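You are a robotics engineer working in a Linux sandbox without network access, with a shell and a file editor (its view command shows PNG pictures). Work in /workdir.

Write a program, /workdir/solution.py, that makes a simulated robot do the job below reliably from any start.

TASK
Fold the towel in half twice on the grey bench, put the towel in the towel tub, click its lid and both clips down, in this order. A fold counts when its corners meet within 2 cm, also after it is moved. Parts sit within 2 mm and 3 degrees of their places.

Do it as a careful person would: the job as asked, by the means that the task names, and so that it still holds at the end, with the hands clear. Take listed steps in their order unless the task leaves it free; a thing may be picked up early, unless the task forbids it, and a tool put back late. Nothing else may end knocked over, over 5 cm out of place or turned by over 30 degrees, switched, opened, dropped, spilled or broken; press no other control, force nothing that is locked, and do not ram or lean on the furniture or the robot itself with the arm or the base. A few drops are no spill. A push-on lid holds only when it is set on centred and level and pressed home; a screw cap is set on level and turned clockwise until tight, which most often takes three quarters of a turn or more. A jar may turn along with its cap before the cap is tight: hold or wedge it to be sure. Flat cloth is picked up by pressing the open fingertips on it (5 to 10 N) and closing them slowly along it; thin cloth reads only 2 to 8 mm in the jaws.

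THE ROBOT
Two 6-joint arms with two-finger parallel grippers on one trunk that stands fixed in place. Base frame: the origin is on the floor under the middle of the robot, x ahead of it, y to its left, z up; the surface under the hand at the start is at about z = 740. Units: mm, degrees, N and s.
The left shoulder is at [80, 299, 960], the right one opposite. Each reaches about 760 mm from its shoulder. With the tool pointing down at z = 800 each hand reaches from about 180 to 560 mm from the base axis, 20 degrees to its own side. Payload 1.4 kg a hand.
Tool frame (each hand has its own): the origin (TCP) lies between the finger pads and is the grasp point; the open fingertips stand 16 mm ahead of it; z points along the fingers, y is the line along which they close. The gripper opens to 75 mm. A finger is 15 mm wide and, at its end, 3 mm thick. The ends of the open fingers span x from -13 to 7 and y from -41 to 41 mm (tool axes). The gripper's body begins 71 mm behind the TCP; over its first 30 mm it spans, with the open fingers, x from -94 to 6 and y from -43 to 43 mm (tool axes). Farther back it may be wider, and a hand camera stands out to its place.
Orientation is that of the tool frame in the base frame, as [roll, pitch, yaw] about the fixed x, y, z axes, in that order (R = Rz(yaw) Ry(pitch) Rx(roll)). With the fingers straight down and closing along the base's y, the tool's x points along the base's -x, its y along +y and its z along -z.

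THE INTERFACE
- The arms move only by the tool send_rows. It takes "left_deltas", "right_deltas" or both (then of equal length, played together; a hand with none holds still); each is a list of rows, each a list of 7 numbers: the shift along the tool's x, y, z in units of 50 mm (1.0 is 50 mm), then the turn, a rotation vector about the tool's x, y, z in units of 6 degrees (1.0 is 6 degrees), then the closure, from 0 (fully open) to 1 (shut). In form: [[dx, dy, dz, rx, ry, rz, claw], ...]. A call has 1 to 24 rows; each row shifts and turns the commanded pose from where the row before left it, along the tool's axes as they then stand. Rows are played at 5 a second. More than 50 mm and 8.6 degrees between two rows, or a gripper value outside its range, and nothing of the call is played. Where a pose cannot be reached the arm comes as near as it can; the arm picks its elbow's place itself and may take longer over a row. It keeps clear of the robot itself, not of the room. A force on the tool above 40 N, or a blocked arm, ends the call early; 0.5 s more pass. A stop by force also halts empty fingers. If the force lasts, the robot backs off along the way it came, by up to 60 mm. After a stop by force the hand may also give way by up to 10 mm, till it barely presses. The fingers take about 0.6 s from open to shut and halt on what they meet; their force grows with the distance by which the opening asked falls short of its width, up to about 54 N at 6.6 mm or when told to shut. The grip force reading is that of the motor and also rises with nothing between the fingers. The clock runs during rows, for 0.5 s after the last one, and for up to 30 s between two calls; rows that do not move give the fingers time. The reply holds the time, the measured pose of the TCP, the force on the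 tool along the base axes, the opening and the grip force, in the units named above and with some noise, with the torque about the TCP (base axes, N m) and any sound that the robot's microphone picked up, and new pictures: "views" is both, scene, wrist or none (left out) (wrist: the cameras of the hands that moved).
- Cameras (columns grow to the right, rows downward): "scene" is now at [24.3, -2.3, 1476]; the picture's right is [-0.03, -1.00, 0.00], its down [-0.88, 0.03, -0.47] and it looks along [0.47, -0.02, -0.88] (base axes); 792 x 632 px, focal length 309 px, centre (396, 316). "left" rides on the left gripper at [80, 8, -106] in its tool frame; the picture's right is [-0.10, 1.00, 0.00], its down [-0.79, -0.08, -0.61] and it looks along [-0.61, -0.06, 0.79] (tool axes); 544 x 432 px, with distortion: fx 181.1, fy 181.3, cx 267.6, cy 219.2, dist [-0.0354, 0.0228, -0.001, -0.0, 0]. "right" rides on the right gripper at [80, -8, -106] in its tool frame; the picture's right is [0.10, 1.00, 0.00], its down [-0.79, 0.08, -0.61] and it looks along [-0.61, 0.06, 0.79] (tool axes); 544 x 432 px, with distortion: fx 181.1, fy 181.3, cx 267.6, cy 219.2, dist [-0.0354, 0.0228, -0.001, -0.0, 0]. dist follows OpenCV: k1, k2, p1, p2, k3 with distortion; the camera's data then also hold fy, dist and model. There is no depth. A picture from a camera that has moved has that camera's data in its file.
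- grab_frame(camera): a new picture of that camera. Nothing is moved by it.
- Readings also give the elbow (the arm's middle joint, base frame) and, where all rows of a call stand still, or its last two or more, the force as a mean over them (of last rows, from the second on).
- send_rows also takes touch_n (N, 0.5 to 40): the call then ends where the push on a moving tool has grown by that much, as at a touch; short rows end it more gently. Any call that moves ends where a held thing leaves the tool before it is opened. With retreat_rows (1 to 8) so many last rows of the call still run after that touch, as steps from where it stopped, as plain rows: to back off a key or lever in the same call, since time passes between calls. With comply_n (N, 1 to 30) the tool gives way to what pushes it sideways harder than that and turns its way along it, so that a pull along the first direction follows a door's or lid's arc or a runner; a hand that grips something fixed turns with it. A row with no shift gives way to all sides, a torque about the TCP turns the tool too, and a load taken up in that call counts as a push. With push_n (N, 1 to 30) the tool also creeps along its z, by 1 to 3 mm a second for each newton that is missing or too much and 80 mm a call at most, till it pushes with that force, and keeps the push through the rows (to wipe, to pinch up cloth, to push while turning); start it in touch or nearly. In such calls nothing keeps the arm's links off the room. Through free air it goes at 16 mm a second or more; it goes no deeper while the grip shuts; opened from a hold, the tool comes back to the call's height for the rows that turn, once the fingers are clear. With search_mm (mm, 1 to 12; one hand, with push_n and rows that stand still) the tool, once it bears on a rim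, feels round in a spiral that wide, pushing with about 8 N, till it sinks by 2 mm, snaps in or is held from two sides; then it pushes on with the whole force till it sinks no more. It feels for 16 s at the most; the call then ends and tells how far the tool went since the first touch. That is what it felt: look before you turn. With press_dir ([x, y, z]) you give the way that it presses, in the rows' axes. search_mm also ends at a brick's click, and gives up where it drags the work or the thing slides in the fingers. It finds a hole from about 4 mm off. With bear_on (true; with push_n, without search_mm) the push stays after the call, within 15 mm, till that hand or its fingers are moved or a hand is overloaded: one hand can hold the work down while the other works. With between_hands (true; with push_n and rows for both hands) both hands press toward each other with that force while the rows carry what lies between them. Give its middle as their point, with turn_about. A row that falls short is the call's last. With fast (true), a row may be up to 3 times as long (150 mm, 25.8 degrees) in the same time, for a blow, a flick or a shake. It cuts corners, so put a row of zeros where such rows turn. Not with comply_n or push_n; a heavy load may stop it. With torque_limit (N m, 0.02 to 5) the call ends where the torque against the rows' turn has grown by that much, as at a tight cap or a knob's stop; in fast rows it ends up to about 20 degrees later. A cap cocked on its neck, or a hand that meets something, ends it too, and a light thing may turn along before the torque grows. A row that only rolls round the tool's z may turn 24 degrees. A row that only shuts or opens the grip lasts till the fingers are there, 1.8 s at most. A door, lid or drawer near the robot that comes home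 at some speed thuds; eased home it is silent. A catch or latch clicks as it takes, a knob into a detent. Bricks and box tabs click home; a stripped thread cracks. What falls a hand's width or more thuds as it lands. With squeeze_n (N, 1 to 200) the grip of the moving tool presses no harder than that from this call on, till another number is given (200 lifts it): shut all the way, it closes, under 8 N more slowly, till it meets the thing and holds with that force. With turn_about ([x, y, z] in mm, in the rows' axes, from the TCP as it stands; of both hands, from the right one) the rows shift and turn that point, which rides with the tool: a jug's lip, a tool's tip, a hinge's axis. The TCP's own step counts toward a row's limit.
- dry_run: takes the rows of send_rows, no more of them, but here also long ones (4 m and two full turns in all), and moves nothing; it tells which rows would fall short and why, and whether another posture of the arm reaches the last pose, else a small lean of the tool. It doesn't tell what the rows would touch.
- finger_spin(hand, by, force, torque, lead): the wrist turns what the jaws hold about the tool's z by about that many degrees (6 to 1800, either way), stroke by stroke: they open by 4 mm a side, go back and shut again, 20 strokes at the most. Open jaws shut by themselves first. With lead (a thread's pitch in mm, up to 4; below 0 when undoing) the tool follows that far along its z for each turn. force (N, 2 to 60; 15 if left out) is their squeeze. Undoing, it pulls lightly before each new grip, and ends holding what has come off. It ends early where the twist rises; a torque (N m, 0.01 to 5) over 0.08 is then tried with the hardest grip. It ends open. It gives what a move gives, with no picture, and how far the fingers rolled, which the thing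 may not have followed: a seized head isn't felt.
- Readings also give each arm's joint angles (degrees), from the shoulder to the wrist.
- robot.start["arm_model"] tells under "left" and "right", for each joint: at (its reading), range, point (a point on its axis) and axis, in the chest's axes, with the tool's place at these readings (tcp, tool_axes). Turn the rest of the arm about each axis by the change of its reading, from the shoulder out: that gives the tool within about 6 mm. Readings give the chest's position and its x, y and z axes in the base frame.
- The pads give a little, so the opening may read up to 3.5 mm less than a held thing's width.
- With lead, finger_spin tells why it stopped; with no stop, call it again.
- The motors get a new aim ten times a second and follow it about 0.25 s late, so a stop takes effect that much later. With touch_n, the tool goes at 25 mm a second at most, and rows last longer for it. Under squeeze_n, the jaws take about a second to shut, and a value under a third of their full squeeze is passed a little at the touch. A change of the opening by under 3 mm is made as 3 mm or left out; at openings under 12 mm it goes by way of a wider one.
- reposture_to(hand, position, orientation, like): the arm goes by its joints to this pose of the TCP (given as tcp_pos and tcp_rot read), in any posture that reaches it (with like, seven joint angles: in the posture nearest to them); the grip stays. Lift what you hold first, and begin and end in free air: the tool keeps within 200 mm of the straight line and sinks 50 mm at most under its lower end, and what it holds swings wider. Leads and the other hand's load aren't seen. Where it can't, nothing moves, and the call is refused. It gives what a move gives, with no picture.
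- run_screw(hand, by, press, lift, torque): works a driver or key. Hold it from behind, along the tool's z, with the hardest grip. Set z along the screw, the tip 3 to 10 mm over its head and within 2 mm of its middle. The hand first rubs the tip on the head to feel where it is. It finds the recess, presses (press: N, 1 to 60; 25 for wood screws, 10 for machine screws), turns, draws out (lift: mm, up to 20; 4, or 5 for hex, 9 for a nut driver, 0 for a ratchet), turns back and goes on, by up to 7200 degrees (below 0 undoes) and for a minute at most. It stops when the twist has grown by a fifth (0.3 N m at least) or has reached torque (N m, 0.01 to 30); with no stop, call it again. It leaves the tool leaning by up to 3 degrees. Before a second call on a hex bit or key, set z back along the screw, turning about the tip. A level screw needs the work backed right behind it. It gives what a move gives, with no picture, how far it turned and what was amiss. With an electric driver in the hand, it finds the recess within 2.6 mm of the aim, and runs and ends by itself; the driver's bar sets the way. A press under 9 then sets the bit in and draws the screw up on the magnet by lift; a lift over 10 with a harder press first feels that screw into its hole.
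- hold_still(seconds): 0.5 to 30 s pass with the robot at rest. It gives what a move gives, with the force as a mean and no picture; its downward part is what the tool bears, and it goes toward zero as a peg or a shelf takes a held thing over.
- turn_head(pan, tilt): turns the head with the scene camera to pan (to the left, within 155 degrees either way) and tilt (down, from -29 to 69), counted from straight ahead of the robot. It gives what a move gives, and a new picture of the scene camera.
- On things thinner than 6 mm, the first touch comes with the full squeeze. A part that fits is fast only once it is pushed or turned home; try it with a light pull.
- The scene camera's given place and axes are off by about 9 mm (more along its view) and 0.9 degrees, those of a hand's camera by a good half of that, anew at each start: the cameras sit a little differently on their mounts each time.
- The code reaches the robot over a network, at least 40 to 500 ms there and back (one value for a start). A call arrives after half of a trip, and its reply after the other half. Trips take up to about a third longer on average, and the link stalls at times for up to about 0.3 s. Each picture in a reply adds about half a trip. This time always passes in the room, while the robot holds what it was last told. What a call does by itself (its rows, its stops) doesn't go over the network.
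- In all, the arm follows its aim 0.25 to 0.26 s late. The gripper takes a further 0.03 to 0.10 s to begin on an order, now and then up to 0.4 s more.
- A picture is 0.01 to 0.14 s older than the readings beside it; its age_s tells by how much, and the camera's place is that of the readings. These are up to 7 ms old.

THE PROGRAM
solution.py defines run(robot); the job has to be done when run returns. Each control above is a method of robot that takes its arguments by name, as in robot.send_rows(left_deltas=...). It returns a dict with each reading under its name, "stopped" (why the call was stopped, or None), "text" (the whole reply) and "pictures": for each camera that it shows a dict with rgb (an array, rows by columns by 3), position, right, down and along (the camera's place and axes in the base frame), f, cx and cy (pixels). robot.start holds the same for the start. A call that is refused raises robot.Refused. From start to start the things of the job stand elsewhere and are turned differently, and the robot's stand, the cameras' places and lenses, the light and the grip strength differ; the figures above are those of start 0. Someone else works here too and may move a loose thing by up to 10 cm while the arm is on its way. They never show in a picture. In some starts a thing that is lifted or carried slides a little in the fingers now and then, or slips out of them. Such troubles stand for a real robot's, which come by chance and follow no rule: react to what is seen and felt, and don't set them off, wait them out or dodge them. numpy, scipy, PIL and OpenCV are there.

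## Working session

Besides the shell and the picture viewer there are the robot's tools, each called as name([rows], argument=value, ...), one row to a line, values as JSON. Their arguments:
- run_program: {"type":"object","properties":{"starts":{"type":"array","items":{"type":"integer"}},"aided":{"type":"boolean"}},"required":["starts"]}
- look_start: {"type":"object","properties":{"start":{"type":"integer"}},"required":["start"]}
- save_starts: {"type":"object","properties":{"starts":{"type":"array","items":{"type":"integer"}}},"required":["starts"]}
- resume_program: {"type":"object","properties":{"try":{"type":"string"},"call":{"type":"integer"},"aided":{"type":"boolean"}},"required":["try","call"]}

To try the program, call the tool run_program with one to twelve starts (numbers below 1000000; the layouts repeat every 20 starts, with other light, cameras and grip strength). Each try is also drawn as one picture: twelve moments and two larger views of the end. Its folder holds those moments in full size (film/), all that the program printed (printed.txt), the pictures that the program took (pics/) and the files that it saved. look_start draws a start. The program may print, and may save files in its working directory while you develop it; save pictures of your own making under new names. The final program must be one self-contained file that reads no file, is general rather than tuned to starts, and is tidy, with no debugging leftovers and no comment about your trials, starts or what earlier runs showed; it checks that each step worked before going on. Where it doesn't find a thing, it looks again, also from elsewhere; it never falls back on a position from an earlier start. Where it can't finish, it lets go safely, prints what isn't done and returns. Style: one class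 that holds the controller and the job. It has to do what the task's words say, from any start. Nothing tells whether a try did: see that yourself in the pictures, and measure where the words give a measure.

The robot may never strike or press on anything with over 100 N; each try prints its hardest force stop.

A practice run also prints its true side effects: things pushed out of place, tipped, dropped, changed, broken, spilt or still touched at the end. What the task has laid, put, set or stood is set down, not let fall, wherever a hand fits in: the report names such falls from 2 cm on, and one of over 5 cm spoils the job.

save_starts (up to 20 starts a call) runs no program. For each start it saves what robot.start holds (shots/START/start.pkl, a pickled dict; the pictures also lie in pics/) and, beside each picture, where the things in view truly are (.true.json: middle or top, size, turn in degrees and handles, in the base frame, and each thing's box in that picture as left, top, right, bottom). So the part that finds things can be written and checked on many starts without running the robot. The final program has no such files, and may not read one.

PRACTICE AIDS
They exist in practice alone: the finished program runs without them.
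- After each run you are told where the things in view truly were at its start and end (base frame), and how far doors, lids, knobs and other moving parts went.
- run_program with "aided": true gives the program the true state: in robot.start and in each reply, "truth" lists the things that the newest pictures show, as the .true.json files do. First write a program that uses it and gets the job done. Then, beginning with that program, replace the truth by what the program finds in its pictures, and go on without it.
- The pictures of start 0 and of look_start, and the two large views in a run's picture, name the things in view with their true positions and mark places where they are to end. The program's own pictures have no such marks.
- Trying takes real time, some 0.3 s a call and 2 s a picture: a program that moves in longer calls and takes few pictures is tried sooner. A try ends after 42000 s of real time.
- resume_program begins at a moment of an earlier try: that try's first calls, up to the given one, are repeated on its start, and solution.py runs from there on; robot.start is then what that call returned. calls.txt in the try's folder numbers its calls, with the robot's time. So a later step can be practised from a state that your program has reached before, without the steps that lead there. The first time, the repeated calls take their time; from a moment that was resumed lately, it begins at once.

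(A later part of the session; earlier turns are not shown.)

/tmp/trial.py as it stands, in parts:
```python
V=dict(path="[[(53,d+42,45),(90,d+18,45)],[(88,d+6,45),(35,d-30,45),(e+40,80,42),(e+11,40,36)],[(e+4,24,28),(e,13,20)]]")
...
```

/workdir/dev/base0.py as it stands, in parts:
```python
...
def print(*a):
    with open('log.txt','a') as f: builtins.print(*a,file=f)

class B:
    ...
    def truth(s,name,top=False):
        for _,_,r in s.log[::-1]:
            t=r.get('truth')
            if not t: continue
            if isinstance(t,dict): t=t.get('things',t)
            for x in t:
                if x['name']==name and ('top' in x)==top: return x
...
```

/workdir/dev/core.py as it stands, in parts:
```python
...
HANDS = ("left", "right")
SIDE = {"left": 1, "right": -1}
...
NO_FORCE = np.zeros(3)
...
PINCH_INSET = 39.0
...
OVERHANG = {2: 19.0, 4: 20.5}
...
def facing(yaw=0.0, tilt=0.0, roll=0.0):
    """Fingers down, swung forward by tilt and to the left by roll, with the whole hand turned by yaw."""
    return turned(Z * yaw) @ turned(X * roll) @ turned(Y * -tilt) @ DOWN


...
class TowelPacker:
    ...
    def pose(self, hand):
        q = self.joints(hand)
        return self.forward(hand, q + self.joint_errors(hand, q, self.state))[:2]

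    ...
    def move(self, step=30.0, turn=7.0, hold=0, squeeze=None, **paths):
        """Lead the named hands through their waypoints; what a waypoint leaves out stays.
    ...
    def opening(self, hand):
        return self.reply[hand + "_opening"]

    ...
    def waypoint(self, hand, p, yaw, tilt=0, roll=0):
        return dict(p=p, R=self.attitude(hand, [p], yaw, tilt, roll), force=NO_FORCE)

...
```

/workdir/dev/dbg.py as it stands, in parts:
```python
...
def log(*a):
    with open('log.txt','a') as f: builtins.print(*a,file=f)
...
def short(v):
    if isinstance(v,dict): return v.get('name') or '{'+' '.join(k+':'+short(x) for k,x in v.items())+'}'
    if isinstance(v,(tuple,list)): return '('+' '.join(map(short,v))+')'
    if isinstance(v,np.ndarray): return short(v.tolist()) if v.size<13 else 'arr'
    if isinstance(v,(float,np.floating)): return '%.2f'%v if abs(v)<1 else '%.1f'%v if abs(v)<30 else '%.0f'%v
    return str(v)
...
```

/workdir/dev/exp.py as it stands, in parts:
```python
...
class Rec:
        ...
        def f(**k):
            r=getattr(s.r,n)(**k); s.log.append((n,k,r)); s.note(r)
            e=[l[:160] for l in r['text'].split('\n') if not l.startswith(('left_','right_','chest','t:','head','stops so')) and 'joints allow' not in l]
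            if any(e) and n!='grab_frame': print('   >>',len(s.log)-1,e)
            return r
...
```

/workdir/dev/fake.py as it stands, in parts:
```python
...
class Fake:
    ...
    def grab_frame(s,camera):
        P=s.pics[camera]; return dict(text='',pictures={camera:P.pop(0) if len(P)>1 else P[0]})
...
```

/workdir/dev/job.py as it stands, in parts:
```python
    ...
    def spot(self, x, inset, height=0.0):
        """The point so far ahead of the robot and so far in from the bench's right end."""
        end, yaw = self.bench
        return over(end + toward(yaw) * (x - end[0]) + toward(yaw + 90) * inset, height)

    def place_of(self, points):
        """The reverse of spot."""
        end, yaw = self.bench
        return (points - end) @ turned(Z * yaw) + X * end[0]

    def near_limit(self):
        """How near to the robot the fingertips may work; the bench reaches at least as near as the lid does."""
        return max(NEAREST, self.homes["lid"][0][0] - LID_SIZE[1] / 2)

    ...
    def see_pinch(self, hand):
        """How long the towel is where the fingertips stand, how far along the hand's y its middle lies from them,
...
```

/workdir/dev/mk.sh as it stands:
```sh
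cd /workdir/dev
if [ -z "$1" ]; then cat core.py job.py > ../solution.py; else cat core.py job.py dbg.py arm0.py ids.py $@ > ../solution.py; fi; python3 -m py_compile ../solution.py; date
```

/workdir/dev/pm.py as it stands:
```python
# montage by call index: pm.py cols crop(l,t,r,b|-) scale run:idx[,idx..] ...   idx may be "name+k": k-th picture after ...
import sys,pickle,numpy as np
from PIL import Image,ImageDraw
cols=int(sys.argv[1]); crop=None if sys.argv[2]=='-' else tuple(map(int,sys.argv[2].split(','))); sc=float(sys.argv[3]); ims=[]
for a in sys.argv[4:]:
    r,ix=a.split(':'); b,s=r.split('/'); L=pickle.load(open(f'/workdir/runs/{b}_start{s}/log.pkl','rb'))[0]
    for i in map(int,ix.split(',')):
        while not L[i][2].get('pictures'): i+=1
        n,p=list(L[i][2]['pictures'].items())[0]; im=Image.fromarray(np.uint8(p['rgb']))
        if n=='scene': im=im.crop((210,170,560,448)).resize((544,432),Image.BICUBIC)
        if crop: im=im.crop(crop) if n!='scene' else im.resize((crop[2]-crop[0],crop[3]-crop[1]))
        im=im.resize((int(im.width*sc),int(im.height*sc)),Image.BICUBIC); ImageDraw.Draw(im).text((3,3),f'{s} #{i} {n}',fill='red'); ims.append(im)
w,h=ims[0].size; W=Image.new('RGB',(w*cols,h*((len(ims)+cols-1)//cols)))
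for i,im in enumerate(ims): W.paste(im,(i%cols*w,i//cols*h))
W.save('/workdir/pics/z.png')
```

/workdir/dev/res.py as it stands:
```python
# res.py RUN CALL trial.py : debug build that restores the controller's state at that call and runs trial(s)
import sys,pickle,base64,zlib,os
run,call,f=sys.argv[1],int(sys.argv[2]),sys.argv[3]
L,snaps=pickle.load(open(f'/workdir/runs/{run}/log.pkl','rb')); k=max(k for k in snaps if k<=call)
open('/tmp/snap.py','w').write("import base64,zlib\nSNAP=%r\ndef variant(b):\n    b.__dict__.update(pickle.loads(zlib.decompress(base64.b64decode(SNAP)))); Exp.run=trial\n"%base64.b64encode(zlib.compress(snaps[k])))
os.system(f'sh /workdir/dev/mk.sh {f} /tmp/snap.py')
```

run_program(starts=[260,262,263,264,269,270,273,274], aided=true)

```text
start 260: the program ran to its end; ended at 528 s after 270 calls; force stops 0; side effects: none; picture: runs/054_start260/film.png
truly, at the start (base frame, mm): towel middle [389.0, -105.0, 742.0], its own corners [[247.0, -282.0, 743.0], [527.0, -281.0, 741.0], [538.0, 70.0, 741.0], [243.0, 71.0, 741.0]], 95% lying open; grey bench top [469.0, 350.0, 740.0], turned -90.0 degrees; towel tub top [608.0, 284.0, 744.0], turned -103.0 degrees; towel tub middle [608.0, 284.0, 769.0], turned -103.0 degrees; blue tub lid middle [340.0, 230.0, 758.0], turned 95.0 degrees; left tub clip middle [352.0, 98.0, 754.0], turned to 99.8 degrees (shut 0.0, open 100.0); crumpled t-shirt middle [372.0, 545.0, 770.0], its own corners (two of the hem, then the upper outer ends) [[295.0, 565.0, 742.0], [361.0, 516.0, 744.0], [360.0, 459.0, 741.0], [317.0, 634.0, 741.0]], the middle of its top edge [471.0, 520.0, 749.0], 18% lying open; right tub clip middle [328.0, 362.0, 754.0], turned to 99.8 degrees (shut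 0.0, open 100.0); folded orange t-shirt middle [372.0, 835.0, 771.0], turned -89.0 degrees; folded orange t-shirt middle [381.0, 828.0, 750.0], turned -91.0 degrees
truly, at the end (base frame, mm): towel middle [434.0, -70.0, 742.0], its own corners [[280.0, -231.0, 743.0], [555.0, -260.0, 741.0], [586.0, 95.0, 741.0], [325.0, 111.0, 743.0]], 93% lying open; towel tub middle [608.0, 284.0, 769.0], turned -103.0 degrees; blue tub lid middle [339.0, 230.0, 758.0], turned 95.0 degrees; left tub clip middle [350.0, 98.0, 754.0], turned to 98.3 degrees (shut 0.0, open 100.0)
truly, parts that move: left tub clip turns from 0 (shut) to 100 (open) degrees: 99.8 at the start, 98.3 to 99.8 on the way, 98.3 at the end; right tub clip turns from 0 (shut) to 100 (open) degrees: 99.8 at the start, 99.7 to 99.8 on the way, 99.7 at the end

start 262: the program ran to its end; ended at 607 s after 293 calls; force stops 0; side effects: none; picture: runs/054_start262/film.png
truly, at the start (base frame, mm): towel middle [339.0, -205.0, 742.0], its own corners [[197.0, -382.0, 743.0], [477.0, -381.0, 741.0], [488.0, -30.0, 741.0], [193.0, -29.0, 741.0]], 95% lying open; grey bench top [419.0, 250.0, 740.0], turned -90.0 degrees; towel tub top [569.0, 120.0, 744.0], turned 92.0 degrees; towel tub middle [569.0, 120.0, 769.0], turned 92.0 degrees; blue tub lid middle [284.0, 181.0, 758.0], turned -87.0 degrees; crumpled t-shirt middle [322.0, 445.0, 770.0], its own corners (two of the hem, then the upper outer ends) [[245.0, 465.0, 742.0], [311.0, 416.0, 744.0], [310.0, 359.0, 741.0], [267.0, 534.0, 741.0]], the middle of its top edge [421.0, 420.0, 749.0], 18% lying open; left tub clip middle [278.0, 313.0, 754.0], turned to 99.9 degrees (shut 0.0, open 100.0); right tub clip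 middle [290.0, 49.0, 754.0], turned to 99.9 degrees (shut 0.0, open 100.0); folded orange t-shirt middle [322.0, 735.0, 771.0], turned -89.0 degrees; folded orange t-shirt middle [331.0, 728.0, 750.0], turned -91.0 degrees
truly, at the end (base frame, mm): towel middle [421.0, -151.0, 742.0], its own corners [[252.0, -293.0, 743.0], [513.0, -355.0, 741.0], [588.0, -8.0, 741.0], [334.0, 52.0, 741.0]], 93% lying open; towel tub middle [573.0, 129.0, 769.0], turned 91.0 degrees; blue tub lid middle [284.0, 181.0, 758.0], turned -87.0 degrees; right tub clip middle [290.0, 49.0, 754.0], turned to 99.9 degrees (shut 0.0, open 100.0)
truly, parts that move: left tub clip turns from 0 (shut) to 100 (open) degrees: 99.9 at the start, 99.9 to 99.9 on the way, 99.9 at the end; right tub clip turns from 0 (shut) to 100 (open) degrees: 99.9 at the start, 99.9 to 99.9 on the way, 99.9 at the end

start 263: the program ran to its end; ended at 508 s after 255 calls; force stops 0; side effects: none; picture: runs/054_start263/film.png
truly, at the start (base frame, mm): towel middle [463.0, -212.0, 742.0], its own corners [[319.0, -388.0, 743.0], [600.0, -389.0, 741.0], [613.0, -38.0, 741.0], [318.0, -35.0, 741.0]], 95% lying open; grey bench top [519.0, 250.0, 740.0], turned -90.0 degrees; towel tub top [652.0, 154.0, 744.0], turned 69.0 degrees; towel tub middle [652.0, 154.0, 769.0], turned 69.0 degrees; blue tub lid middle [389.0, 155.0, 758.0], turned -90.0 degrees; crumpled t-shirt middle [422.0, 445.0, 770.0], its own corners (two of the hem, then the upper outer ends) [[345.0, 465.0, 742.0], [411.0, 416.0, 744.0], [410.0, 359.0, 741.0], [367.0, 534.0, 741.0]], the middle of its top edge [521.0, 420.0, 749.0], 18% lying open; left tub clip middle [389.0, 288.0, 754.0], turned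 to 99.9 degrees (shut 0.0, open 100.0); right tub clip middle [389.0, 22.0, 754.0], turned to 99.9 degrees (shut 0.0, open 100.0); folded orange t-shirt middle [422.0, 735.0, 771.0], turned -89.0 degrees; folded orange t-shirt middle [431.0, 728.0, 750.0], turned -91.0 degrees
truly, at the end (base frame, mm): towel middle [391.0, -99.0, 741.0], its own corners [[214.0, -136.0, 681.0], [392.0, -324.0, 741.0], [614.0, -49.0, 741.0], [366.0, 53.0, 741.0]], 88% lying open; towel tub middle [652.0, 154.0, 769.0], turned 69.0 degrees; blue tub lid middle [385.0, 170.0, 758.0], turned -93.0 degrees; right tub clip middle [379.0, 37.0, 754.0], turned to 99.0 degrees (shut 0.0, open 100.0)
truly, parts that move: left tub clip turns from 0 (shut) to 100 (open) degrees: 99.9 at the start, 99.8 to 99.9 on the way, 99.8 at the end; right tub clip turns from 0 (shut) to 100 (open) degrees: 99.9 at the start, 99 to 99.9 on the way, 99 at the end
CRASH RuntimeError('the left hand cannot reach [481. -35. 791.]')

start 264: the program ran to its end; ended at 508 s after 236 calls; force stops 0; side effects: none; picture: runs/054_start264/film.png
truly, at the start (base frame, mm): towel middle [389.0, -155.0, 742.0], its own corners [[247.0, -332.0, 743.0], [527.0, -331.0, 741.0], [538.0, 20.0, 741.0], [243.0, 21.0, 741.0]], 95% lying open; grey bench top [469.0, 300.0, 740.0], turned -90.0 degrees; towel tub top [599.0, 161.0, 744.0], turned 96.0 degrees; towel tub middle [599.0, 161.0, 769.0], turned 96.0 degrees; blue tub lid middle [336.0, 170.0, 758.0], turned -86.0 degrees; right tub clip middle [345.0, 38.0, 754.0], turned to 99.9 degrees (shut 0.0, open 100.0); crumpled t-shirt middle [372.0, 495.0, 770.0], its own corners (two of the hem, then the upper outer ends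) [[295.0, 515.0, 742.0], [361.0, 466.0, 744.0], [360.0, 409.0, 741.0], [317.0, 584.0, 741.0]], the middle of its top edge [471.0, 470.0, 749.0], 18% lying open; left tub clip middle [328.0, 303.0, 754.0], turned to 99.9 degrees (shut 0.0, open 100.0); folded orange t-shirt middle [372.0, 785.0, 771.0], turned -89.0 degrees; folded orange t-shirt middle [381.0, 778.0, 750.0], turned -91.0 degrees
truly, at the end (base frame, mm): towel middle [415.0, -160.0, 741.0], its own corners [[319.0, -364.0, 743.0], [599.0, -299.0, 741.0], [505.0, 42.0, 741.0], [237.0, -16.0, 741.0]], 97% lying open; towel tub middle [599.0, 161.0, 769.0], turned 96.0 degrees; blue tub lid middle [336.0, 170.0, 758.0], turned -86.0 degrees; right tub clip middle [345.0, 38.0, 754.0], turned to 99.9 degrees (shut 0.0, open 100.0)
truly, parts that move: right tub clip turns from 0 (shut) to 100 (open) degrees: 99.9 at the start, 99.9 to 99.9 on the way, 99.9 at the end; left tub clip turns from 0 (shut) to 100 (open) degrees: 99.9 at the start, 99.9 to 99.9 on the way, 99.9 at the end

start 269: the program ran to its end; ended at 277 s after 146 calls; force stops 0; side effects: none; picture: runs/054_start269/film.png
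truly, at the start (base frame, mm): towel middle [477.0, -39.0, 742.0], its own corners [[327.0, -210.0, 743.0], [607.0, -221.0, 741.0], [634.0, 129.0, 741.0], [339.0, 143.0, 741.0]], 94% lying open; grey bench top [519.0, 400.0, 740.0], turned -90.0 degrees; towel tub top [657.0, 331.0, 744.0], turned -100.0 degrees; towel tub middle [657.0, 331.0, 769.0], turned -100.0 degrees; blue tub lid middle [384.0, 353.0, 758.0], turned -88.0 degrees; right tub clip middle [388.0, 221.0, 754.0], turned to 99.9 degrees (shut 0.0, open 100.0); left tub clip middle [380.0, 486.0, 754.0], turned to 99.9 degrees (shut 0.0, open 100.0); crumpled t-shirt middle [422.0, 595.0, 770.0], its own corners (two of the hem, then the upper outer ends) [[345.0, 615.0, 742.0], [411.0, 566.0, 744.0], [410.0, 509.0, 741.0], [367.0, 684.0, 741.0]], the middle of its top edge [521.0, 570.0, 749.0], 18% lying open
truly, at the end (base frame, mm): towel middle [405.0, -38.0, 741.0], its own corners [[226.0, -183.0, 744.0], [510.0, -238.0, 741.0], [587.0, 107.0, 741.0], [299.0, 165.0, 741.0]], 99% lying open; towel tub middle [657.0, 331.0, 769.0], turned -100.0 degrees; blue tub lid middle [384.0, 353.0, 758.0], turned -88.0 degrees; right tub clip middle [388.0, 221.0, 754.0], turned to 99.9 degrees (shut 0.0, open 100.0); left tub clip middle [380.0, 486.0, 754.0], turned to 99.9 degrees (shut 0.0, open 100.0)
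truly, parts that move: right tub clip turns from 0 (shut) to 100 (open) degrees: 99.9 at the start, 99.9 to 99.9 on the way, 99.9 at the end; left tub clip turns from 0 (shut) to 100 (open) degrees: 99.9 at the start, 99.9 to 99.9 on the way, 99.9 at the end

start 270: the program ran to its end; ended at 601 s after 277 calls; force stops 0; side effects: none; picture: runs/054_start270/film.png
truly, at the start (base frame, mm): towel middle [401.0, -167.0, 742.0], its own corners [[258.0, -343.0, 743.0], [539.0, -343.0, 741.0], [550.0, 8.0, 741.0], [255.0, 10.0, 741.0]], 93% lying open; grey bench top [469.0, 300.0, 740.0], turned -90.0 degrees; towel tub top [584.0, 193.0, 744.0], turned 93.0 degrees; towel tub middle [584.0, 193.0, 769.0], turned 93.0 degrees; blue tub lid middle [340.0, 162.0, 758.0], turned -87.0 degrees; crumpled t-shirt middle [372.0, 495.0, 770.0], its own corners (two of the hem, then the upper outer ends) [[295.0, 515.0, 742.0], [361.0, 466.0, 744.0], [360.0, 409.0, 741.0], [317.0, 584.0, 741.0]], the middle of its top edge [471.0, 470.0, 749.0], 18% lying open; right tub clip middle [347.0, 30.0, 754.0], turned to 99.9 degrees (shut 0.0, open 100.0); left tub clip middle [334.0, 294.0, 754.0], turned to 99.9 degrees (shut 0.0, open 100.0); folded orange t-shirt middle [372.0, 785.0, 771.0], turned -89.0 degrees; folded orange t-shirt middle [381.0, 778.0, 750.0], turned -91.0 degrees
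truly, at the end (base frame, mm): towel middle [392.0, -75.0, 742.0], its own corners [[216.0, -213.0, 744.0], [482.0, -281.0, 741.0], [569.0, 63.0, 741.0], [305.0, 125.0, 741.0]], 94% lying open; towel tub middle [584.0, 193.0, 769.0], turned 93.0 degrees; blue tub lid middle [341.0, 246.0, 758.0], turned -86.0 degrees; right tub clip middle [350.0, 113.0, 754.0], turned to 99.9 degrees (shut 0.0, open 100.0); crumpled t-shirt middle [372.0, 495.0, 770.0], its own corners (two of the hem, then the upper outer ends) [[295.0, 515.0, 742.0], [361.0, 466.0, 744.0], [360.0, 409.0, 741.0], [317.0, 584.0, 741.0]], the middle of its top edge [471.0, 470.0, 749.0], 17% lying open
truly, parts that move: right tub clip turns from 0 (shut) to 100 (open) degrees: 99.9 at the start, 99.9 to 99.9 on the way, 99.9 at the end; left tub clip turns from 0 (shut) to 100 (open) degrees: 99.9 at the start, 99.9 to 99.9 on the way, 99.9 at the end

start 273: the program ran to its end; ended at 525 s after 263 calls; force stops 0; side effects: none; picture: runs/054_start273/film.png
truly, at the start (base frame, mm): towel middle [405.0, -31.0, 742.0], its own corners [[252.0, -199.0, 743.0], [532.0, -215.0, 741.0], [564.0, 135.0, 741.0], [270.0, 153.0, 741.0]], 94% lying open; grey bench top [519.0, 400.0, 740.0], turned -90.0 degrees; towel tub top [643.0, 328.0, 744.0], turned -7.0 degrees; towel tub middle [643.0, 328.0, 769.0], turned -7.0 degrees; blue tub lid middle [387.0, 296.0, 758.0], turned -92.0 degrees; right tub clip middle [382.0, 163.0, 754.0], turned to 99.9 degrees (shut 0.0, open 100.0); left tub clip middle [392.0, 428.0, 754.0], turned to 99.9 degrees (shut 0.0, open 100.0); crumpled t-shirt middle [422.0, 595.0, 770.0], its own corners (two of the hem, then the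 upper outer ends) [[345.0, 615.0, 742.0], [411.0, 566.0, 744.0], [410.0, 509.0, 741.0], [367.0, 684.0, 741.0]], the middle of its top edge [521.0, 570.0, 749.0], 18% lying open
truly, at the end (base frame, mm): towel middle [412.0, -121.0, 737.0], its own corners [[299.0, -259.0, 672.0], [588.0, -264.0, 725.0], [519.0, 77.0, 741.0], [238.0, 29.0, 741.0]], 90% lying open; grey bench top [519.0, 400.0, 740.0], turned -90.0 degrees; towel tub middle [643.0, 328.0, 769.0], turned -7.0 degrees; blue tub lid middle [387.0, 296.0, 758.0], turned -92.0 degrees; right tub clip middle [382.0, 163.0, 754.0], turned to 99.9 degrees (shut 0.0, open 100.0); left tub clip middle [392.0, 428.0, 754.0], turned to 99.9 degrees (shut 0.0, open 100.0); picking board middle [439.0, -55.0, 374.0], turned -90.0 degrees
truly, parts that move: right tub clip turns from 0 (shut) to 100 (open) degrees: 99.9 at the start, 99.9 to 99.9 on the way, 99.9 at the end; left tub clip turns from 0 (shut) to 100 (open) degrees: 99.9 at the start, 99.9 to 99.9 on the way, 99.9 at the end

start 274: the program ran to its end; ended at 580 s after 260 calls; force stops 0; side effects: none; picture: runs/054_start274/film.png
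truly, at the start (base frame, mm): towel middle [414.0, -149.0, 742.0], its own corners [[266.0, -321.0, 743.0], [546.0, -330.0, 741.0], [569.0, 21.0, 741.0], [274.0, 32.0, 741.0]], 94% lying open; grey bench top [519.0, 300.0, 740.0], turned -90.0 degrees; towel tub top [643.0, 203.0, 744.0], turned -171.0 degrees; towel tub middle [643.0, 203.0, 769.0], turned -171.0 degrees; blue tub lid middle [380.0, 209.0, 758.0], turned -91.0 degrees; crumpled t-shirt middle [422.0, 495.0, 770.0], its own corners (two of the hem, then the upper outer ends) [[345.0, 515.0, 742.0], [411.0, 466.0, 744.0], [410.0, 409.0, 741.0], [367.0, 584.0, 741.0]], the middle of its top edge [521.0, 470.0, 749.0], 18% lying open; left tub clip middle [383.0, 341.0, 754.0], turned to 99.9 degrees (shut 0.0, open 100.0); right tub clip middle [378.0, 76.0, 754.0], turned to 99.9 degrees (shut 0.0, open 100.0); folded orange t-shirt middle [422.0, 785.0, 771.0], turned -89.0 degrees; folded orange t-shirt middle [431.0, 778.0, 750.0], turned -91.0 degrees
truly, at the end (base frame, mm): towel middle [463.0, -95.0, 742.0], its own corners [[350.0, -285.0, 744.0], [613.0, -261.0, 741.0], [583.0, 87.0, 741.0], [302.0, 68.0, 741.0]], 94% lying open; towel tub middle [643.0, 203.0, 769.0], turned -171.0 degrees; blue tub lid middle [374.0, 212.0, 758.0], turned -94.0 degrees; right tub clip middle [364.0, 80.0, 754.0], turned to 99.2 degrees (shut 0.0, open 100.0); picking board middle [439.0, -155.0, 374.0], turned -90.0 degrees
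truly, parts that move: left tub clip turns from 0 (shut) to 100 (open) degrees: 99.9 at the start, 99.9 to 99.9 on the way, 99.9 at the end; right tub clip turns from 0 (shut) to 100 (open) degrees: 99.9 at the start, 99.2 to 99.9 on the way, 99.2 at the end
```

```bash
cd /workdir/dev; cat > q1.py <<'EOF'
import sys,glob,numpy as np,collections
rows=[]
for b in sys.argv[1:]:
  for d in sorted(glob.glob(f'/workdir/runs/{b}_start*')):
    for l in open(d+'/log.txt'):
        if l.startswith('TRIAL'):
            t=l.split(); rows.append((t[3],*t[4:6],d[-3:],*t[1:3],*map(float,t[6:])))
by=collections.defaultdict(list)
for r in rows: by[(r[1],r[0])].append(r)
for k in sorted(by):
    print(k,len(by[k]))
    print('   ',' | '.join('%s#%s %.0f>%.0f>%.0f(%s) o%.0f n%.0f %s'%(r[3],r[5],r[6],r[7],r[8],r[2],r[11],r[12],'' if r[13]>1.5 else 'E%.1f'%r[13]) for r in by[k]))
EOF
python3 q1.py 054
```

```text
('17', 'left') 20
    260#109 267>251>265(42) o-3 n-2  | 260#149 292>257>271(42) o-1 n-19  | 260#232 290>255>268(42) o0 n5  | 262#142 284>252>268(42) o-62 n17  | 263#81 291>260>276(42) o-2 n7  | 263#246 262>237>267(54) o4 n-20  | 264#44 291>259>286(54) o-1 n21  | 264#70 291>259>285(54) o2 n26  | 264#107 290>254>283(54) o-1 n5  | 264#229 291>259>274(54) o-2 n10  | 269#72 292>294>290(54) o-16 n-4 E0.0 | 270#20 296>262>285(42) o-2 n9  | 270#63 294>259>285(42) o0 n8  | 270#141 289>261>277(54) o-2 n7  | 270#217 291>255>271(42) o1 n-1  | 273#33 291>259>288(42) o-2 n8  | 273#256 288>262>285(54) o-3 n6  | 274#55 291>259>286(54) o-2 n11  | 274#194 292>259>276(42) o-1 n28  | 274#253 288>253>282(54) o7 n-11 
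('17', 'right') 13
    260#205 293>260>289(54) o-1 n5  | 264#84 289>260>279(42) o-1 n6  | 264#229 288>255>287(54) o-1 n12  | 269#72 291>258>292(54) o1 n10  | 270#172 291>258>278(42) o-1 n5  | 270#247 291>259>289(54) o-2 n6  | 273#53 293>262>284(42) o-0 n6  | 273#75 289>258>279(54) o0 n6  | 273#127 290>260>278(42) o-0 n8  | 273#256 292>260>294(54) o-1 n-21  | 274#55 293>259>280(54) o-1 n6  | 274#87 292>259>280(54) o-0 n8  | 274#221 291>257>272(54) o-0 n8 
('24', 'left') 18
    260#20 296>261>281(42) o-1 n10  | 260#49 292>257>288(54) o-2 n1  | 260#126 287>256>271(54) o-2 n-16  | 262#53 291>261>283(42) o1 n42  | 262#286 267>237>261(42) o9 n-14  | 263#50 289>259>289(54) o-0 n7  | 263#111 287>257>285(54) o-2 n3  | 263#164 282>240>274(42) o1 n-5  | 264#161 288>254>275(54) o-0 n13  | 264#187 290>259>280(42) o-2 n13  | 269#33 293>293>294(42) o-12 n1 E0.0 | 269#100 292>293>294(54) o-18 n-4 E0.0 | 269#111 294>294>291(54) o-18 n-6 E0.0 | 269#124 291>294>295(54) o-17 n-3 E0.0 | 270#104 289>259>275(42) o-1 n8  | 270#270 279>253>271(42) o-13 n-15  | 273#127 288>252>279(42) o-1 n13  | 274#16 296>261>291(54) o-0 n13 
('24', 'right') 16
    260#78 294>259>292(54) o-1 n9  | 260#178 291>262>287(54) o-1 n5  | 260#263 293>258>277(42) o-1 n7  | 262#142 294>250>274(42) o-1 n16  | 262#251 289>259>261(54) o-0 n8  | 263#111 289>260>291(54) o-0 n6  | 263#246 292>255>280(54) o11 n6  | 264#16 295>259>285(54) o0 n7  | 264#44 293>257>293(54) o-1 n8  | 264#107 292>258>274(54) o0 n7  | 269#59 293>256>291(42) o1 n12  | 269#124 289>257>285(54) o1 n10  | 270#41 294>261>290(42) o-1 n4  | 270#104 293>259>279(42) o-1 n6  | 270#217 292>258>276(42) o1 n9  | 273#16 295>264>284(54) o0 n4 
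('31', 'left') 22
    260#78 291>256>273(54) o-3 n-7  | 262#20 296>258>290(54) o-1 n22  | 262#181 277>254>268(42) o-2 n-0  | 262#213 270>246>262(54) o-4 n-22  | 263#18 295>258>285(54) o-1 n10  | 263#191 285>254>263(42) o-2 n-21  | 264#84 285>258>280(42) o-2 n21  | 264#135 292>261>284(42) o-2 n12  | 269#20 294>291>293(42) o-18 n3 E0.0 | 269#48 294>293>291(54) o-17 n-1 E0.0 | 270#41 292>260>287(42) o-2 n8  | 270#198 292>254>276(42) o0 n-14  | 270#247 285>256>272(54) o1 n-7  | 273#16 296>258>292(54) o-2 n22  | 273#53 290>259>284(42) o-2 n9  | 273#75 291>258>285(54) o-2 n8  | 273#100 289>257>282(42) o-3 n11  | 273#161 288>259>282(42) o-3 n9  | 273#196 289>258>281(42) o-3 n9  | 274#29 291>259>283(42) o-2 n10  | 274#148 291>254>275(42) o-1 n10  | 274#221 290>253>279(54) o0 n30 
('31', 'right') 31
    260#20 295>261>293(42) o-1 n6  | 260#109 293>256>276(42) o-0 n8  | 260#126 291>259>284(54) o-1 n7  | 260#149 291>259>283(42) o-0 n6  | 262#20 296>259>291(54) o0 n8  | 262#104 295>255>276(42) o0 n11  | 262#213 289>252>261(54) o-0 n16  | 262#286 293>250>268(42) o-1 n16  | 263#18 296>259>291(54) o0 n7  | 263#81 293>257>278(42) o0 n7  | 263#164 295>253>281(42) o-2 n4  | 263#191 292>250>276(42) o-2 n13  | 264#70 293>256>289(54) o-0 n9  | 264#161 289>258>291(54) o0 n6  | 264#187 292>255>274(42) o0 n8  | 264#209 286>254>291(54) o-1 n12  | 269#48 290>258>293(54) o1 n10  | 269#86 292>252>291(54) o1 n11  | 269#100 291>255>291(54) o1 n8  | 269#111 291>251>289(54) o-4 n25  | 269#139 285>256>289(42) o1 n8  | 270#20 296>260>290(42) o-1 n6  | 270#63 291>259>288(42) o-2 n5  | 270#141 291>257>291(54) o-1 n7  | 270#270 292>256>275(42) o-1 n9  | 273#33 293>258>285(42) o-0 n6  | 273#100 289>257>279(42) o0 n10  | 274#16 296>259>290(54) o-2 n6  | 274#116 291>258>278(54) o-0 n10  | 274#148 291>255>277(42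) o0 n12  | 274#177 290>257>280(54) o-1 n8 
('39', 'left') 15
    260#178 289>259>262(54) o-2 n-17  | 260#205 290>253>264(54) o0 n3  | 260#263 273>249>261(42) o-1 n-13  | 262#104 282>256>281(42) o0 n-8  | 262#251 283>254>281(54) o-0 n67  | 264#16 297>257>287(54) o-2 n27  | 264#209 286>262>276(54) o-1 n-0  | 269#59 291>296>292(42) o-18 n-4 E0.0 | 269#86 290>293>292(54) o-18 n-5 E0.0 | 269#139 295>295>294(42) o-17 n-6 E0.0 | 270#172 288>250>273(42) o1 n3  | 273#225 288>255>283(54) o-3 n10  | 274#87 289>253>275(54) o-0 n11  | 274#116 288>255>280(54) o-1 n9  | 274#177 290>256>278(54) o-0 n10 
('39', 'right') 15
    260#49 294>258>291(54) o0 n8  | 260#232 295>260>283(42) o-0 n6  | 262#53 292>258>283(42) o1 n6  | 262#181 288>253>272(42) o1 n9  | 263#50 292>256>291(54) o1 n5  | 264#135 291>251>272(42) o1 n12  | 269#20 296>257>291(42) o1 n12  | 269#33 291>256>289(42) o2 n10  | 270#198 290>253>281(42) o-0 n10  | 273#161 291>255>275(42) o1 n9  | 273#196 291>255>280(42) o-1 n10  | 273#225 290>253>291(54) o0 n-0  | 274#29 290>261>290(42) o-0 n4  | 274#194 290>252>277(42) o-0 n12  | 274#253 292>254>264(54) o2 n8 
```

```bash
cd /workdir/dev && cat res2.py t_l1.py; sed -n 20,36p ../runs/048_start202/log.txt | cut -c1-200; cat ../runs/048_start202/calls.txt | sed -n 12,24p | cut -c1-120
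```

```text
# res2.py trial.py 'dict(...)' RUN:CALL ... : like res.py for several moments, told apart by the robot's time
import sys,pickle,base64,zlib,os
S={}
for a in sys.argv[3:]:
    run,call=a.split(':'); call=int(call); b,s=run.split('/')
    L,snaps=pickle.load(open(f'/workdir/runs/{b}_start{s}/log.pkl','rb')); k=max(k for k in snaps if k<=call+(L[call+1][0]=="grab_frame"))
    S[(L[call][2]['t'],*L[call][2]['right_tcp_pos'])]=base64.b64encode(zlib.compress(snaps[k])); print(a,k)
open('/tmp/trial.py','w').write('\nV=%s\n'%sys.argv[2]+open(sys.argv[1]).read())
open('/tmp/snap.py','w').write("import base64,zlib\nSNAP=%r\ndef variant(b):\n    now=np.r_[b.robot.start['t'],b.robot.start['right_tcp_pos']]\n    b.__dict__.update(pickle.loads(zlib.decompress(base64.b64decode(SNAP[min(SNAP,key=lambda k:np.abs(now-k).sum())])))); Exp.run=trial\n"%S)
os.system('sh /workdir/dev/mk.sh /tmp/trial.py /tmp/snap.py')

from scipy.spatial.distance import pdist
def trial(s):
    def at(along, height, roll=0):
        rim, R = s.tub_pose()
        yaw = wrapped(heading(R[:, 1]) - 45, 180) + 45
        p = over(rim + toward(yaw - 90) * along + toward(yaw) * (HEM_GRIP[4] - 5), height)
        choices = [facing(yaw, s.hem_tilt, -angle) for angle in np.arange(roll, roll+50, 5)]
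        k=next((k for k,R in enumerate(choices) if s.reaches("right", p, R)), -1)
        if k: print('reach',along,height,roll,k)
        return dict(p=p, R=choices[max(k,0)])
    def tell(tag):
        s.robot.grab_frame(camera='right'); t=s.robot.truth['towel']; rim,R=s.tub_pose(); F=turned(Z*(wrapped(heading(R[:, 1]) - 45, 180) + 45)); o=over(rim,0)
        c=(np.array(t['own_corners'])-o)@F; print(tag,'tip',short((s.pose('right')[0]-o)@F),'x',short(c[:,0]),'y',short(c[:,1]),'z',short(c[:,2]),'top %d'%(t['top_z']-740),'out %.1f spread %.0f'%((c[0]+c[1]-c[2]-c[3])[1]/2,pdist(c).max()))
    s.refine(s.view("scene"), ("tub",), (3, 2, 1.5), 0.35)
    drape, end = s.drape, 105 - s.drape
    for part in eval(V['path'],dict(d=drape,e=end)):
        s.carry_hems([at(*w) for w in part],14); tell('held')
    s.move(12, right=[dict(opening=16), dict(opening=30), {}, at(end - 8, 30, 20), at(end - 14, 60, 20), at(end - 14, 100, 20)]); tell('free')
    s.robot.grab_frame(camera='scene')
    see_pinch (left (299 1.6 4.8) 38)
    see_side (right 295)
    see_pinch (right (296 0.20 3.7) 39)
#15 t32 r46 press  l(360 -69 -0.85) e3 o38.1 | 
    see_side (left 291)
    see_pinch (left (299 0.81 4.5) 38)
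#17 t42 r82 pinch  l(360 -69 -0.72) e3 o2.1 r(379 -342 1.9) e1 o1.8 | d 257 255 357 357 x441 c0(246 -392 743) c3(229 -35 741) top 761
    see_side (left 254)
    see_pinch (left (261 -0.72 27.6) 2.1)
    see_side (right 259)
    see_pinch (right (259 -0.22 7.7) 1.8)
#20 t47 r103 first_fold  l(289 -100 157) e2 o2.1 r(294 -373 155) e1 o1.8 | d 7 117 328 358 x356 c0(288 -411 760) c3(224 -89 779) top 913
#21 t51 r117 first_fold  l(464 -97 10.6) e4 o2.1 r(466 -371 11.2) e3 o1.8 | d 6 88 356 345 x351 c0(326 -415 745) c3(328 -59 741) top 763
#22 t54 r123 first_fold  l(491 -95 55) e6 o30.1 r(496 -370 58) e3 o29.7 | d 6 89 355 346 x351 c0(324 -415 745) c3(325 -60 741) top 757
#23 t59 r126 park  l(260 560 236) e4 o30.1 | 
#24 t63 r129 see_folded  r(429 -362 108) e3 o74.9 | 
    box ((405 160 3.0) -0.08 (154 354))
12 28.8 s send_rows
13 28.9 s grab_frame
14 29.1 s grab_frame
15 32.2 s send_rows
16 32.3 s grab_frame
17 42.1 s send_rows
18 42.2 s grab_frame
19 42.3 s grab_frame
20 46.8 s send_rows
21 50.9 s send_rows
22 53.8 s send_rows
23 59.0 s send_rows
24 63.0 s send_rows
```

```bash
cd /workdir/dev && cat > t_v1.py <<'EOF'
def trial(s):
    def tell(tag):
        s.robot.grab_frame(camera='left'); s.robot.grab_frame(camera='scene'); t=s.robot.truth['towel']; c=np.array(t['own_corners'])
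        print(tag,len(s.robot.log)-2,'d %.0f %.0f'%(np.linalg.norm(c[0]-c[1]),np.linalg.norm(c[2]-c[3])),short(c[2]),short(c[3]),s.opening('left'),s.opening('right'))
    tips = {hand: s.place_of(s.pose(hand)[0]) for hand in HANDS}
    def at(hand, x, height, inset, tilt=0):
        return dict(p=s.spot(x, inset, height), R=facing(s.bench[1] - 90 * SIDE[hand],tilt),force=NO_FORCE)
    for h in (25,60,100,165):
        s.move(20,hold=1,**{hand:[dict(force=NO_FORCE),at(hand,x,h,i)] for hand,(x,i,_) in tips.items()}); tell(h)
    for pull,tilt in ((5,0),(10,0),(0,0),(0,25),(0,-25),(0,0)):
        s.move(20,hold=2,**{hand:at(hand,x,165,i+pull*(hand=='left'),tilt*(hand=='left')) for hand,(x,i,_) in tips.items()}); tell((pull,tilt))
EOF
python3 res2.py t_v1.py 'dict()' 048/202:17
```

```text
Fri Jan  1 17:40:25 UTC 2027
048/202:17 17
```

resume_program(try="048_start202", call=17, aided=true)

```text
start 202: the program ran to its end; ended at 62 s after 31 calls; force stops 0; side effects: hand towel is still touched; picture: runs/055_start202/film.png
truly, at the start (base frame, mm): towel middle [339.0, -205.0, 742.0], its own corners [[197.0, -382.0, 743.0], [477.0, -381.0, 741.0], [488.0, -30.0, 741.0], [193.0, -29.0, 741.0]], 95% lying open; grey bench top [419.0, 250.0, 740.0], turned -90.0 degrees; towel tub top [569.0, 120.0, 744.0], turned 92.0 degrees; towel tub middle [569.0, 120.0, 769.0], turned 92.0 degrees; blue tub lid middle [284.0, 181.0, 758.0], turned -87.0 degrees; crumpled t-shirt middle [322.0, 445.0, 770.0], its own corners (two of the hem, then the upper outer ends) [[245.0, 465.0, 742.0], [311.0, 416.0, 744.0], [310.0, 359.0, 741.0], [267.0, 534.0, 741.0]], the middle of its top edge [421.0, 420.0, 749.0], 18% lying open; left tub clip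 middle [278.0, 313.0, 754.0], turned to 99.9 degrees (shut 0.0, open 100.0); right tub clip middle [290.0, 49.0, 754.0], turned to 99.9 degrees (shut 0.0, open 100.0); folded orange t-shirt middle [322.0, 735.0, 771.0], turned -89.0 degrees; folded orange t-shirt middle [331.0, 728.0, 750.0], turned -91.0 degrees
truly, at the end (base frame, mm): towel middle [362.0, -208.0, 838.0], its own corners [[366.0, -382.0, 767.0], [375.0, -383.0, 764.0], [327.0, -30.0, 785.0], [302.0, -50.0, 784.0]], 12% lying open; towel tub top [569.0, 120.0, 744.0], turned 92.0 degrees; towel tub middle [569.0, 120.0, 769.0], turned 92.0 degrees; blue tub lid middle [284.0, 181.0, 758.0], turned -87.0 degrees; right tub clip middle [290.0, 49.0, 754.0], turned to 99.9 degrees (shut 0.0, open 100.0)
truly, parts that move: left tub clip turns from 0 (shut) to 100 (open) degrees: 99.9 at the start, 99.9 to 99.9 on the way, 99.9 at the end; right tub clip turns from 0 (shut) to 100 (open) degrees: 99.9 at the start, 99.9 to 99.9 on the way, 99.9 at the end
25 2 d 257 258 (487 -23.0 741) (229 -33 741) 2.1 1.8
60 5 d 219 226 (472 -27.0 742) (246 -33 741) 2.1 1.8
100 8 d 153 162 (440 -25.0 754) (279 -32 743) 2.1 1.8
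165 11 d 13 48 (341 -30 780) (300 -54 781) 2.1 1.8
(5, 0) 14 d 8 39 (330 -29.0 783) (298 -51 783) 2.1 1.8
(10, 0) 17 d 7 40 (333 -28.0 783) (299 -50 783) 2.1 1.8
(0, 0) 20 d 8 41 (332 -30 781) (297 -52 781) 2.1 1.8
(0, 25) 23 d 10 35 (360 -29.0 768) (326 -36 770) 2.1 1.8
(0, -25) 26 d 9 18 (327 -30 786) (313 -39 778) 2.1 1.8
(0, 0) 29 d 10 31 (327 -30 785) (303 -49 784) 2.1 1.8
```

```bash
cd /workdir/dev && python3 pm.py 5 110,60,434,380 1.0 055/202:2,5,8,11,17,23,26,29 055/202:6,9,12,18,24,27,30
```

```text
(no output)
```

View /workdir/pics/z.png

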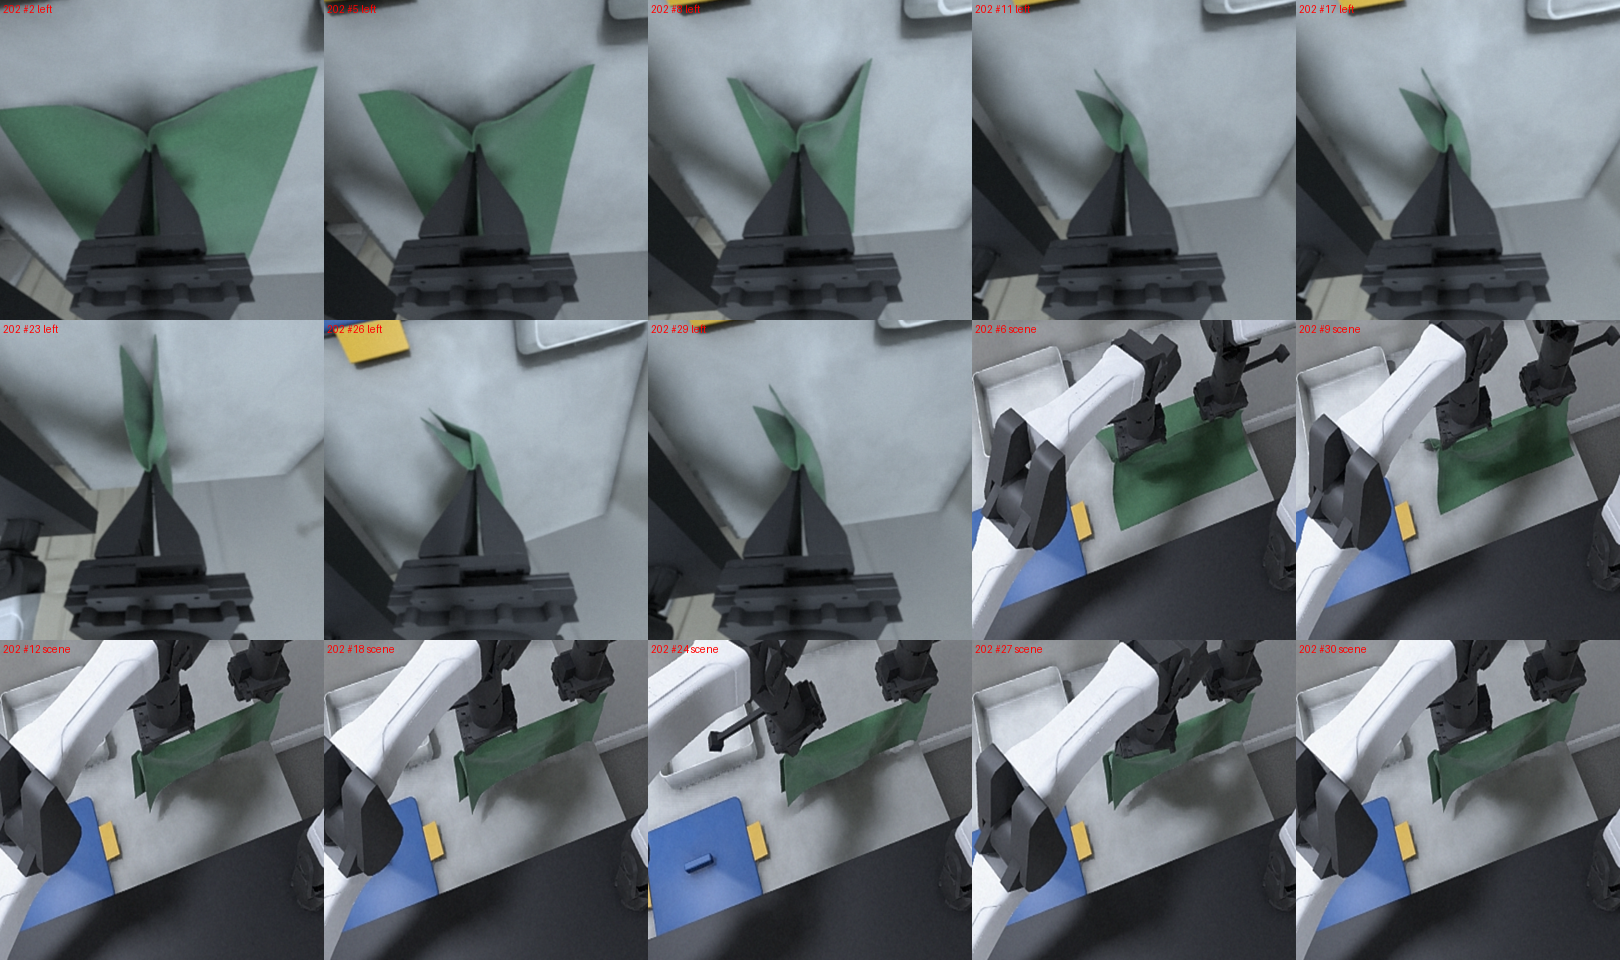

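```bash
cd /workdir/dev && cat > t_v2.py <<'EOF'
def trial(s):
    def tell(tag):
        s.robot.grab_frame(camera='left'); s.robot.grab_frame(camera='right'); t=s.robot.truth['towel']; c=np.array(t['own_corners'])
        print(tag,'d %.0f %.0f'%(np.linalg.norm(c[0]-c[1]),np.linalg.norm(c[2]-c[3])),'right',short(c[0]-c[1]),'left',short(c[3]-c[2]),'len %.0f %.0f'%(np.linalg.norm(c[0]-c[3]),np.linalg.norm(c[2]-c[1])),'top',t['top_z'])
    notch={h:s.see_pinch(h)[2] for h in HANDS}; tilts={h:V['tilt']*(notch[h]>15) for h in HANDS}; print(short(notch))
    tips = {hand: s.place_of(s.pose(hand)[0]) for hand in HANDS}
    insets = {"right": PINCH_INSET + 4 - OVERHANG[2]}
    insets["left"] = insets["right"] + np.linalg.norm(tips["left"] - tips["right"])
    start = s.near_limit()
    def at(hand, x, height, inset=None):
        p = s.spot(x, insets[hand] if inset is None else inset, height)
        return s.waypoint(hand, p, s.bench[1] - 90 * SIDE[hand], tilts[hand])
    s.move(20, hold=1, **{hand: [dict(force=NO_FORCE), at(hand, x, 90, inset), at(hand, x - 25, 150, inset),
                                    at(hand, start, 155)] for hand, (x, inset, _) in tips.items()}); tell('hang')
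    s.move(14, **{hand: [at(hand, start + x, height) for x, height in ((15, 133), (65, 108), (163, 10), (173, 8))] for hand in HANDS}); tell('laid')
    s.move(15, hold=1, **{hand: [dict(opening=30), {}, at(hand, start + 203, 14), at(hand, start + 203, 60)] for hand in HANDS}); tell('free')
EOF
python3 res2.py t_v2.py 'dict(tilt=28)' 048/202:17 053/244:15 053/250:15 052/234:15 053/253:24 052/230:17
```

```text
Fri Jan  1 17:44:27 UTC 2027
048/202:17 17
053/244:15 15
053/250:15 15
052/234:15 15
053/253:24 24
052/230:17 17
```

resume_program(try="048_start202", call=17, aided=true)

```text
start 202: the program ran to its end; ended at 55 s after 12 calls; force stops 0; side effects: none; picture: runs/056_start202/film.png
truly, at the start (base frame, mm): towel middle [339.0, -205.0, 742.0], its own corners [[197.0, -382.0, 743.0], [477.0, -381.0, 741.0], [488.0, -30.0, 741.0], [193.0, -29.0, 741.0]], 95% lying open; grey bench top [419.0, 250.0, 740.0], turned -90.0 degrees; towel tub top [569.0, 120.0, 744.0], turned 92.0 degrees; towel tub middle [569.0, 120.0, 769.0], turned 92.0 degrees; blue tub lid middle [284.0, 181.0, 758.0], turned -87.0 degrees; crumpled t-shirt middle [322.0, 445.0, 770.0], its own corners (two of the hem, then the upper outer ends) [[245.0, 465.0, 742.0], [311.0, 416.0, 744.0], [310.0, 359.0, 741.0], [267.0, 534.0, 741.0]], the middle of its top edge [421.0, 420.0, 749.0], 18% lying open; left tub clip middle [278.0, 313.0, 754.0], turned to 99.9 degrees (shut 0.0, open 100.0); right tub clip middle [290.0, 49.0, 754.0], turned to 99.9 degrees (shut 0.0, open 100.0); folded orange t-shirt middle [322.0, 735.0, 771.0], turned -89.0 degrees; folded orange t-shirt middle [331.0, 728.0, 750.0], turned -91.0 degrees
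truly, at the end (base frame, mm): towel middle [393.0, -240.0, 742.0], its own corners [[326.0, -418.0, 744.0], [327.0, -419.0, 738.0], [326.0, -61.0, 741.0], [324.0, -61.0, 743.0]], 49% lying open; towel tub top [569.0, 120.0, 744.0], turned 92.0 degrees; towel tub middle [569.0, 120.0, 769.0], turned 92.0 degrees; blue tub lid middle [284.0, 181.0, 758.0], turned -87.0 degrees; right tub clip middle [290.0, 49.0, 754.0], turned to 99.9 degrees (shut 0.0, open 100.0); mailer leaflet middle [568.0, -110.0, 503.0], turned -90.0 degrees
truly, parts that move: left tub clip turns from 0 (shut) to 100 (open) degrees: 99.9 at the start, 99.9 to 99.9 on the way, 99.9 at the end; right tub clip turns from 0 (shut) to 100 (open) degrees: 99.9 at the start, 99.9 to 99.9 on the way, 99.9 at the end
{left:26.7 right:7.4}
hang d 11 20 right (-10.0 5.0 2.0) left (-20.0 1.0 1.0) len 353 357 top 907.0
laid d 6 4 right (-1.0 1.0 6.0) left (-3.0 1.0 2.0) len 358 358 top 762.0
free d 6 3 right (-1.0 1.0 6.0) left (-2.0 0.00 2.0) len 357 358 top 753.0
```

resume_program(try="053_start250", call=15, aided=true)

```text
start 250: the program ran to its end; ended at 67 s after 12 calls; force stops 0; side effects: none; picture: runs/057_start250/film.png
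truly, at the start (base frame, mm): towel middle [401.0, -167.0, 742.0], its own corners [[258.0, -343.0, 743.0], [539.0, -343.0, 741.0], [550.0, 8.0, 741.0], [255.0, 10.0, 741.0]], 93% lying open; grey bench top [469.0, 300.0, 740.0], turned -90.0 degrees; towel tub top [584.0, 193.0, 744.0], turned 93.0 degrees; towel tub middle [584.0, 193.0, 769.0], turned 93.0 degrees; blue tub lid middle [340.0, 162.0, 758.0], turned -87.0 degrees; crumpled t-shirt middle [372.0, 495.0, 770.0], its own corners (two of the hem, then the upper outer ends) [[295.0, 515.0, 742.0], [361.0, 466.0, 744.0], [360.0, 409.0, 741.0], [317.0, 584.0, 741.0]], the middle of its top edge [471.0, 470.0, 749.0], 18% lying open; right tub clip middle [347.0, 30.0, 754.0], turned to 99.9 degrees (shut 0.0, open 100.0); left tub clip middle [334.0, 294.0, 754.0], turned to 99.9 degrees (shut 0.0, open 100.0); folded orange t-shirt middle [372.0, 785.0, 771.0], turned -89.0 degrees; folded orange t-shirt middle [381.0, 778.0, 750.0], turned -91.0 degrees
truly, at the end (base frame, mm): towel middle [412.0, -198.0, 746.0], its own corners [[358.0, -377.0, 725.0], [416.0, -345.0, 741.0], [334.0, -31.0, 741.0], [327.0, -29.0, 742.0]], 47% lying open; grey bench top [469.0, 300.0, 740.0], turned -90.0 degrees; towel tub top [584.0, 193.0, 744.0], turned 93.0 degrees; towel tub middle [584.0, 193.0, 769.0], turned 93.0 degrees; blue tub lid middle [340.0, 162.0, 758.0], turned -87.0 degrees; right tub clip middle [347.0, 30.0, 754.0], turned to 99.9 degrees (shut 0.0, open 100.0); mailer leaflet middle [618.0, -60.0, 503.0], turned -90.0 degrees; left tub clip middle [334.0, 294.0, 754.0], turned to 99.9 degrees (shut 0.0, open 100.0); pastels middle [454.0, -155.0, 387.0], turned -87.0 degrees; charcoal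 middle [379.0, -155.0, 386.0], turned -93.0 degrees
truly, parts that move: right tub clip turns from 0 (shut) to 100 (open) degrees: 99.9 at the start, 99.9 to 99.9 on the way, 99.9 at the end; left tub clip turns from 0 (shut) to 100 (open) degrees: 99.9 at the start, 99.9 to 99.9 on the way, 99.9 at the end
{left:6.0 right:24.9}
hang d 24 3 right (-17.0 -17.0 3.0) left (-3.0 0.00 0.00) len 328 312 top 914.0
laid d 67 7 right (-58 -32 -12.0) left (-7.0 2.0 1.0) len 353 328 top 772.0
free d 68 7 right (-58 -32 -16.0) left (-7.0 2.0 1.0) len 350 325 top 771.0
```

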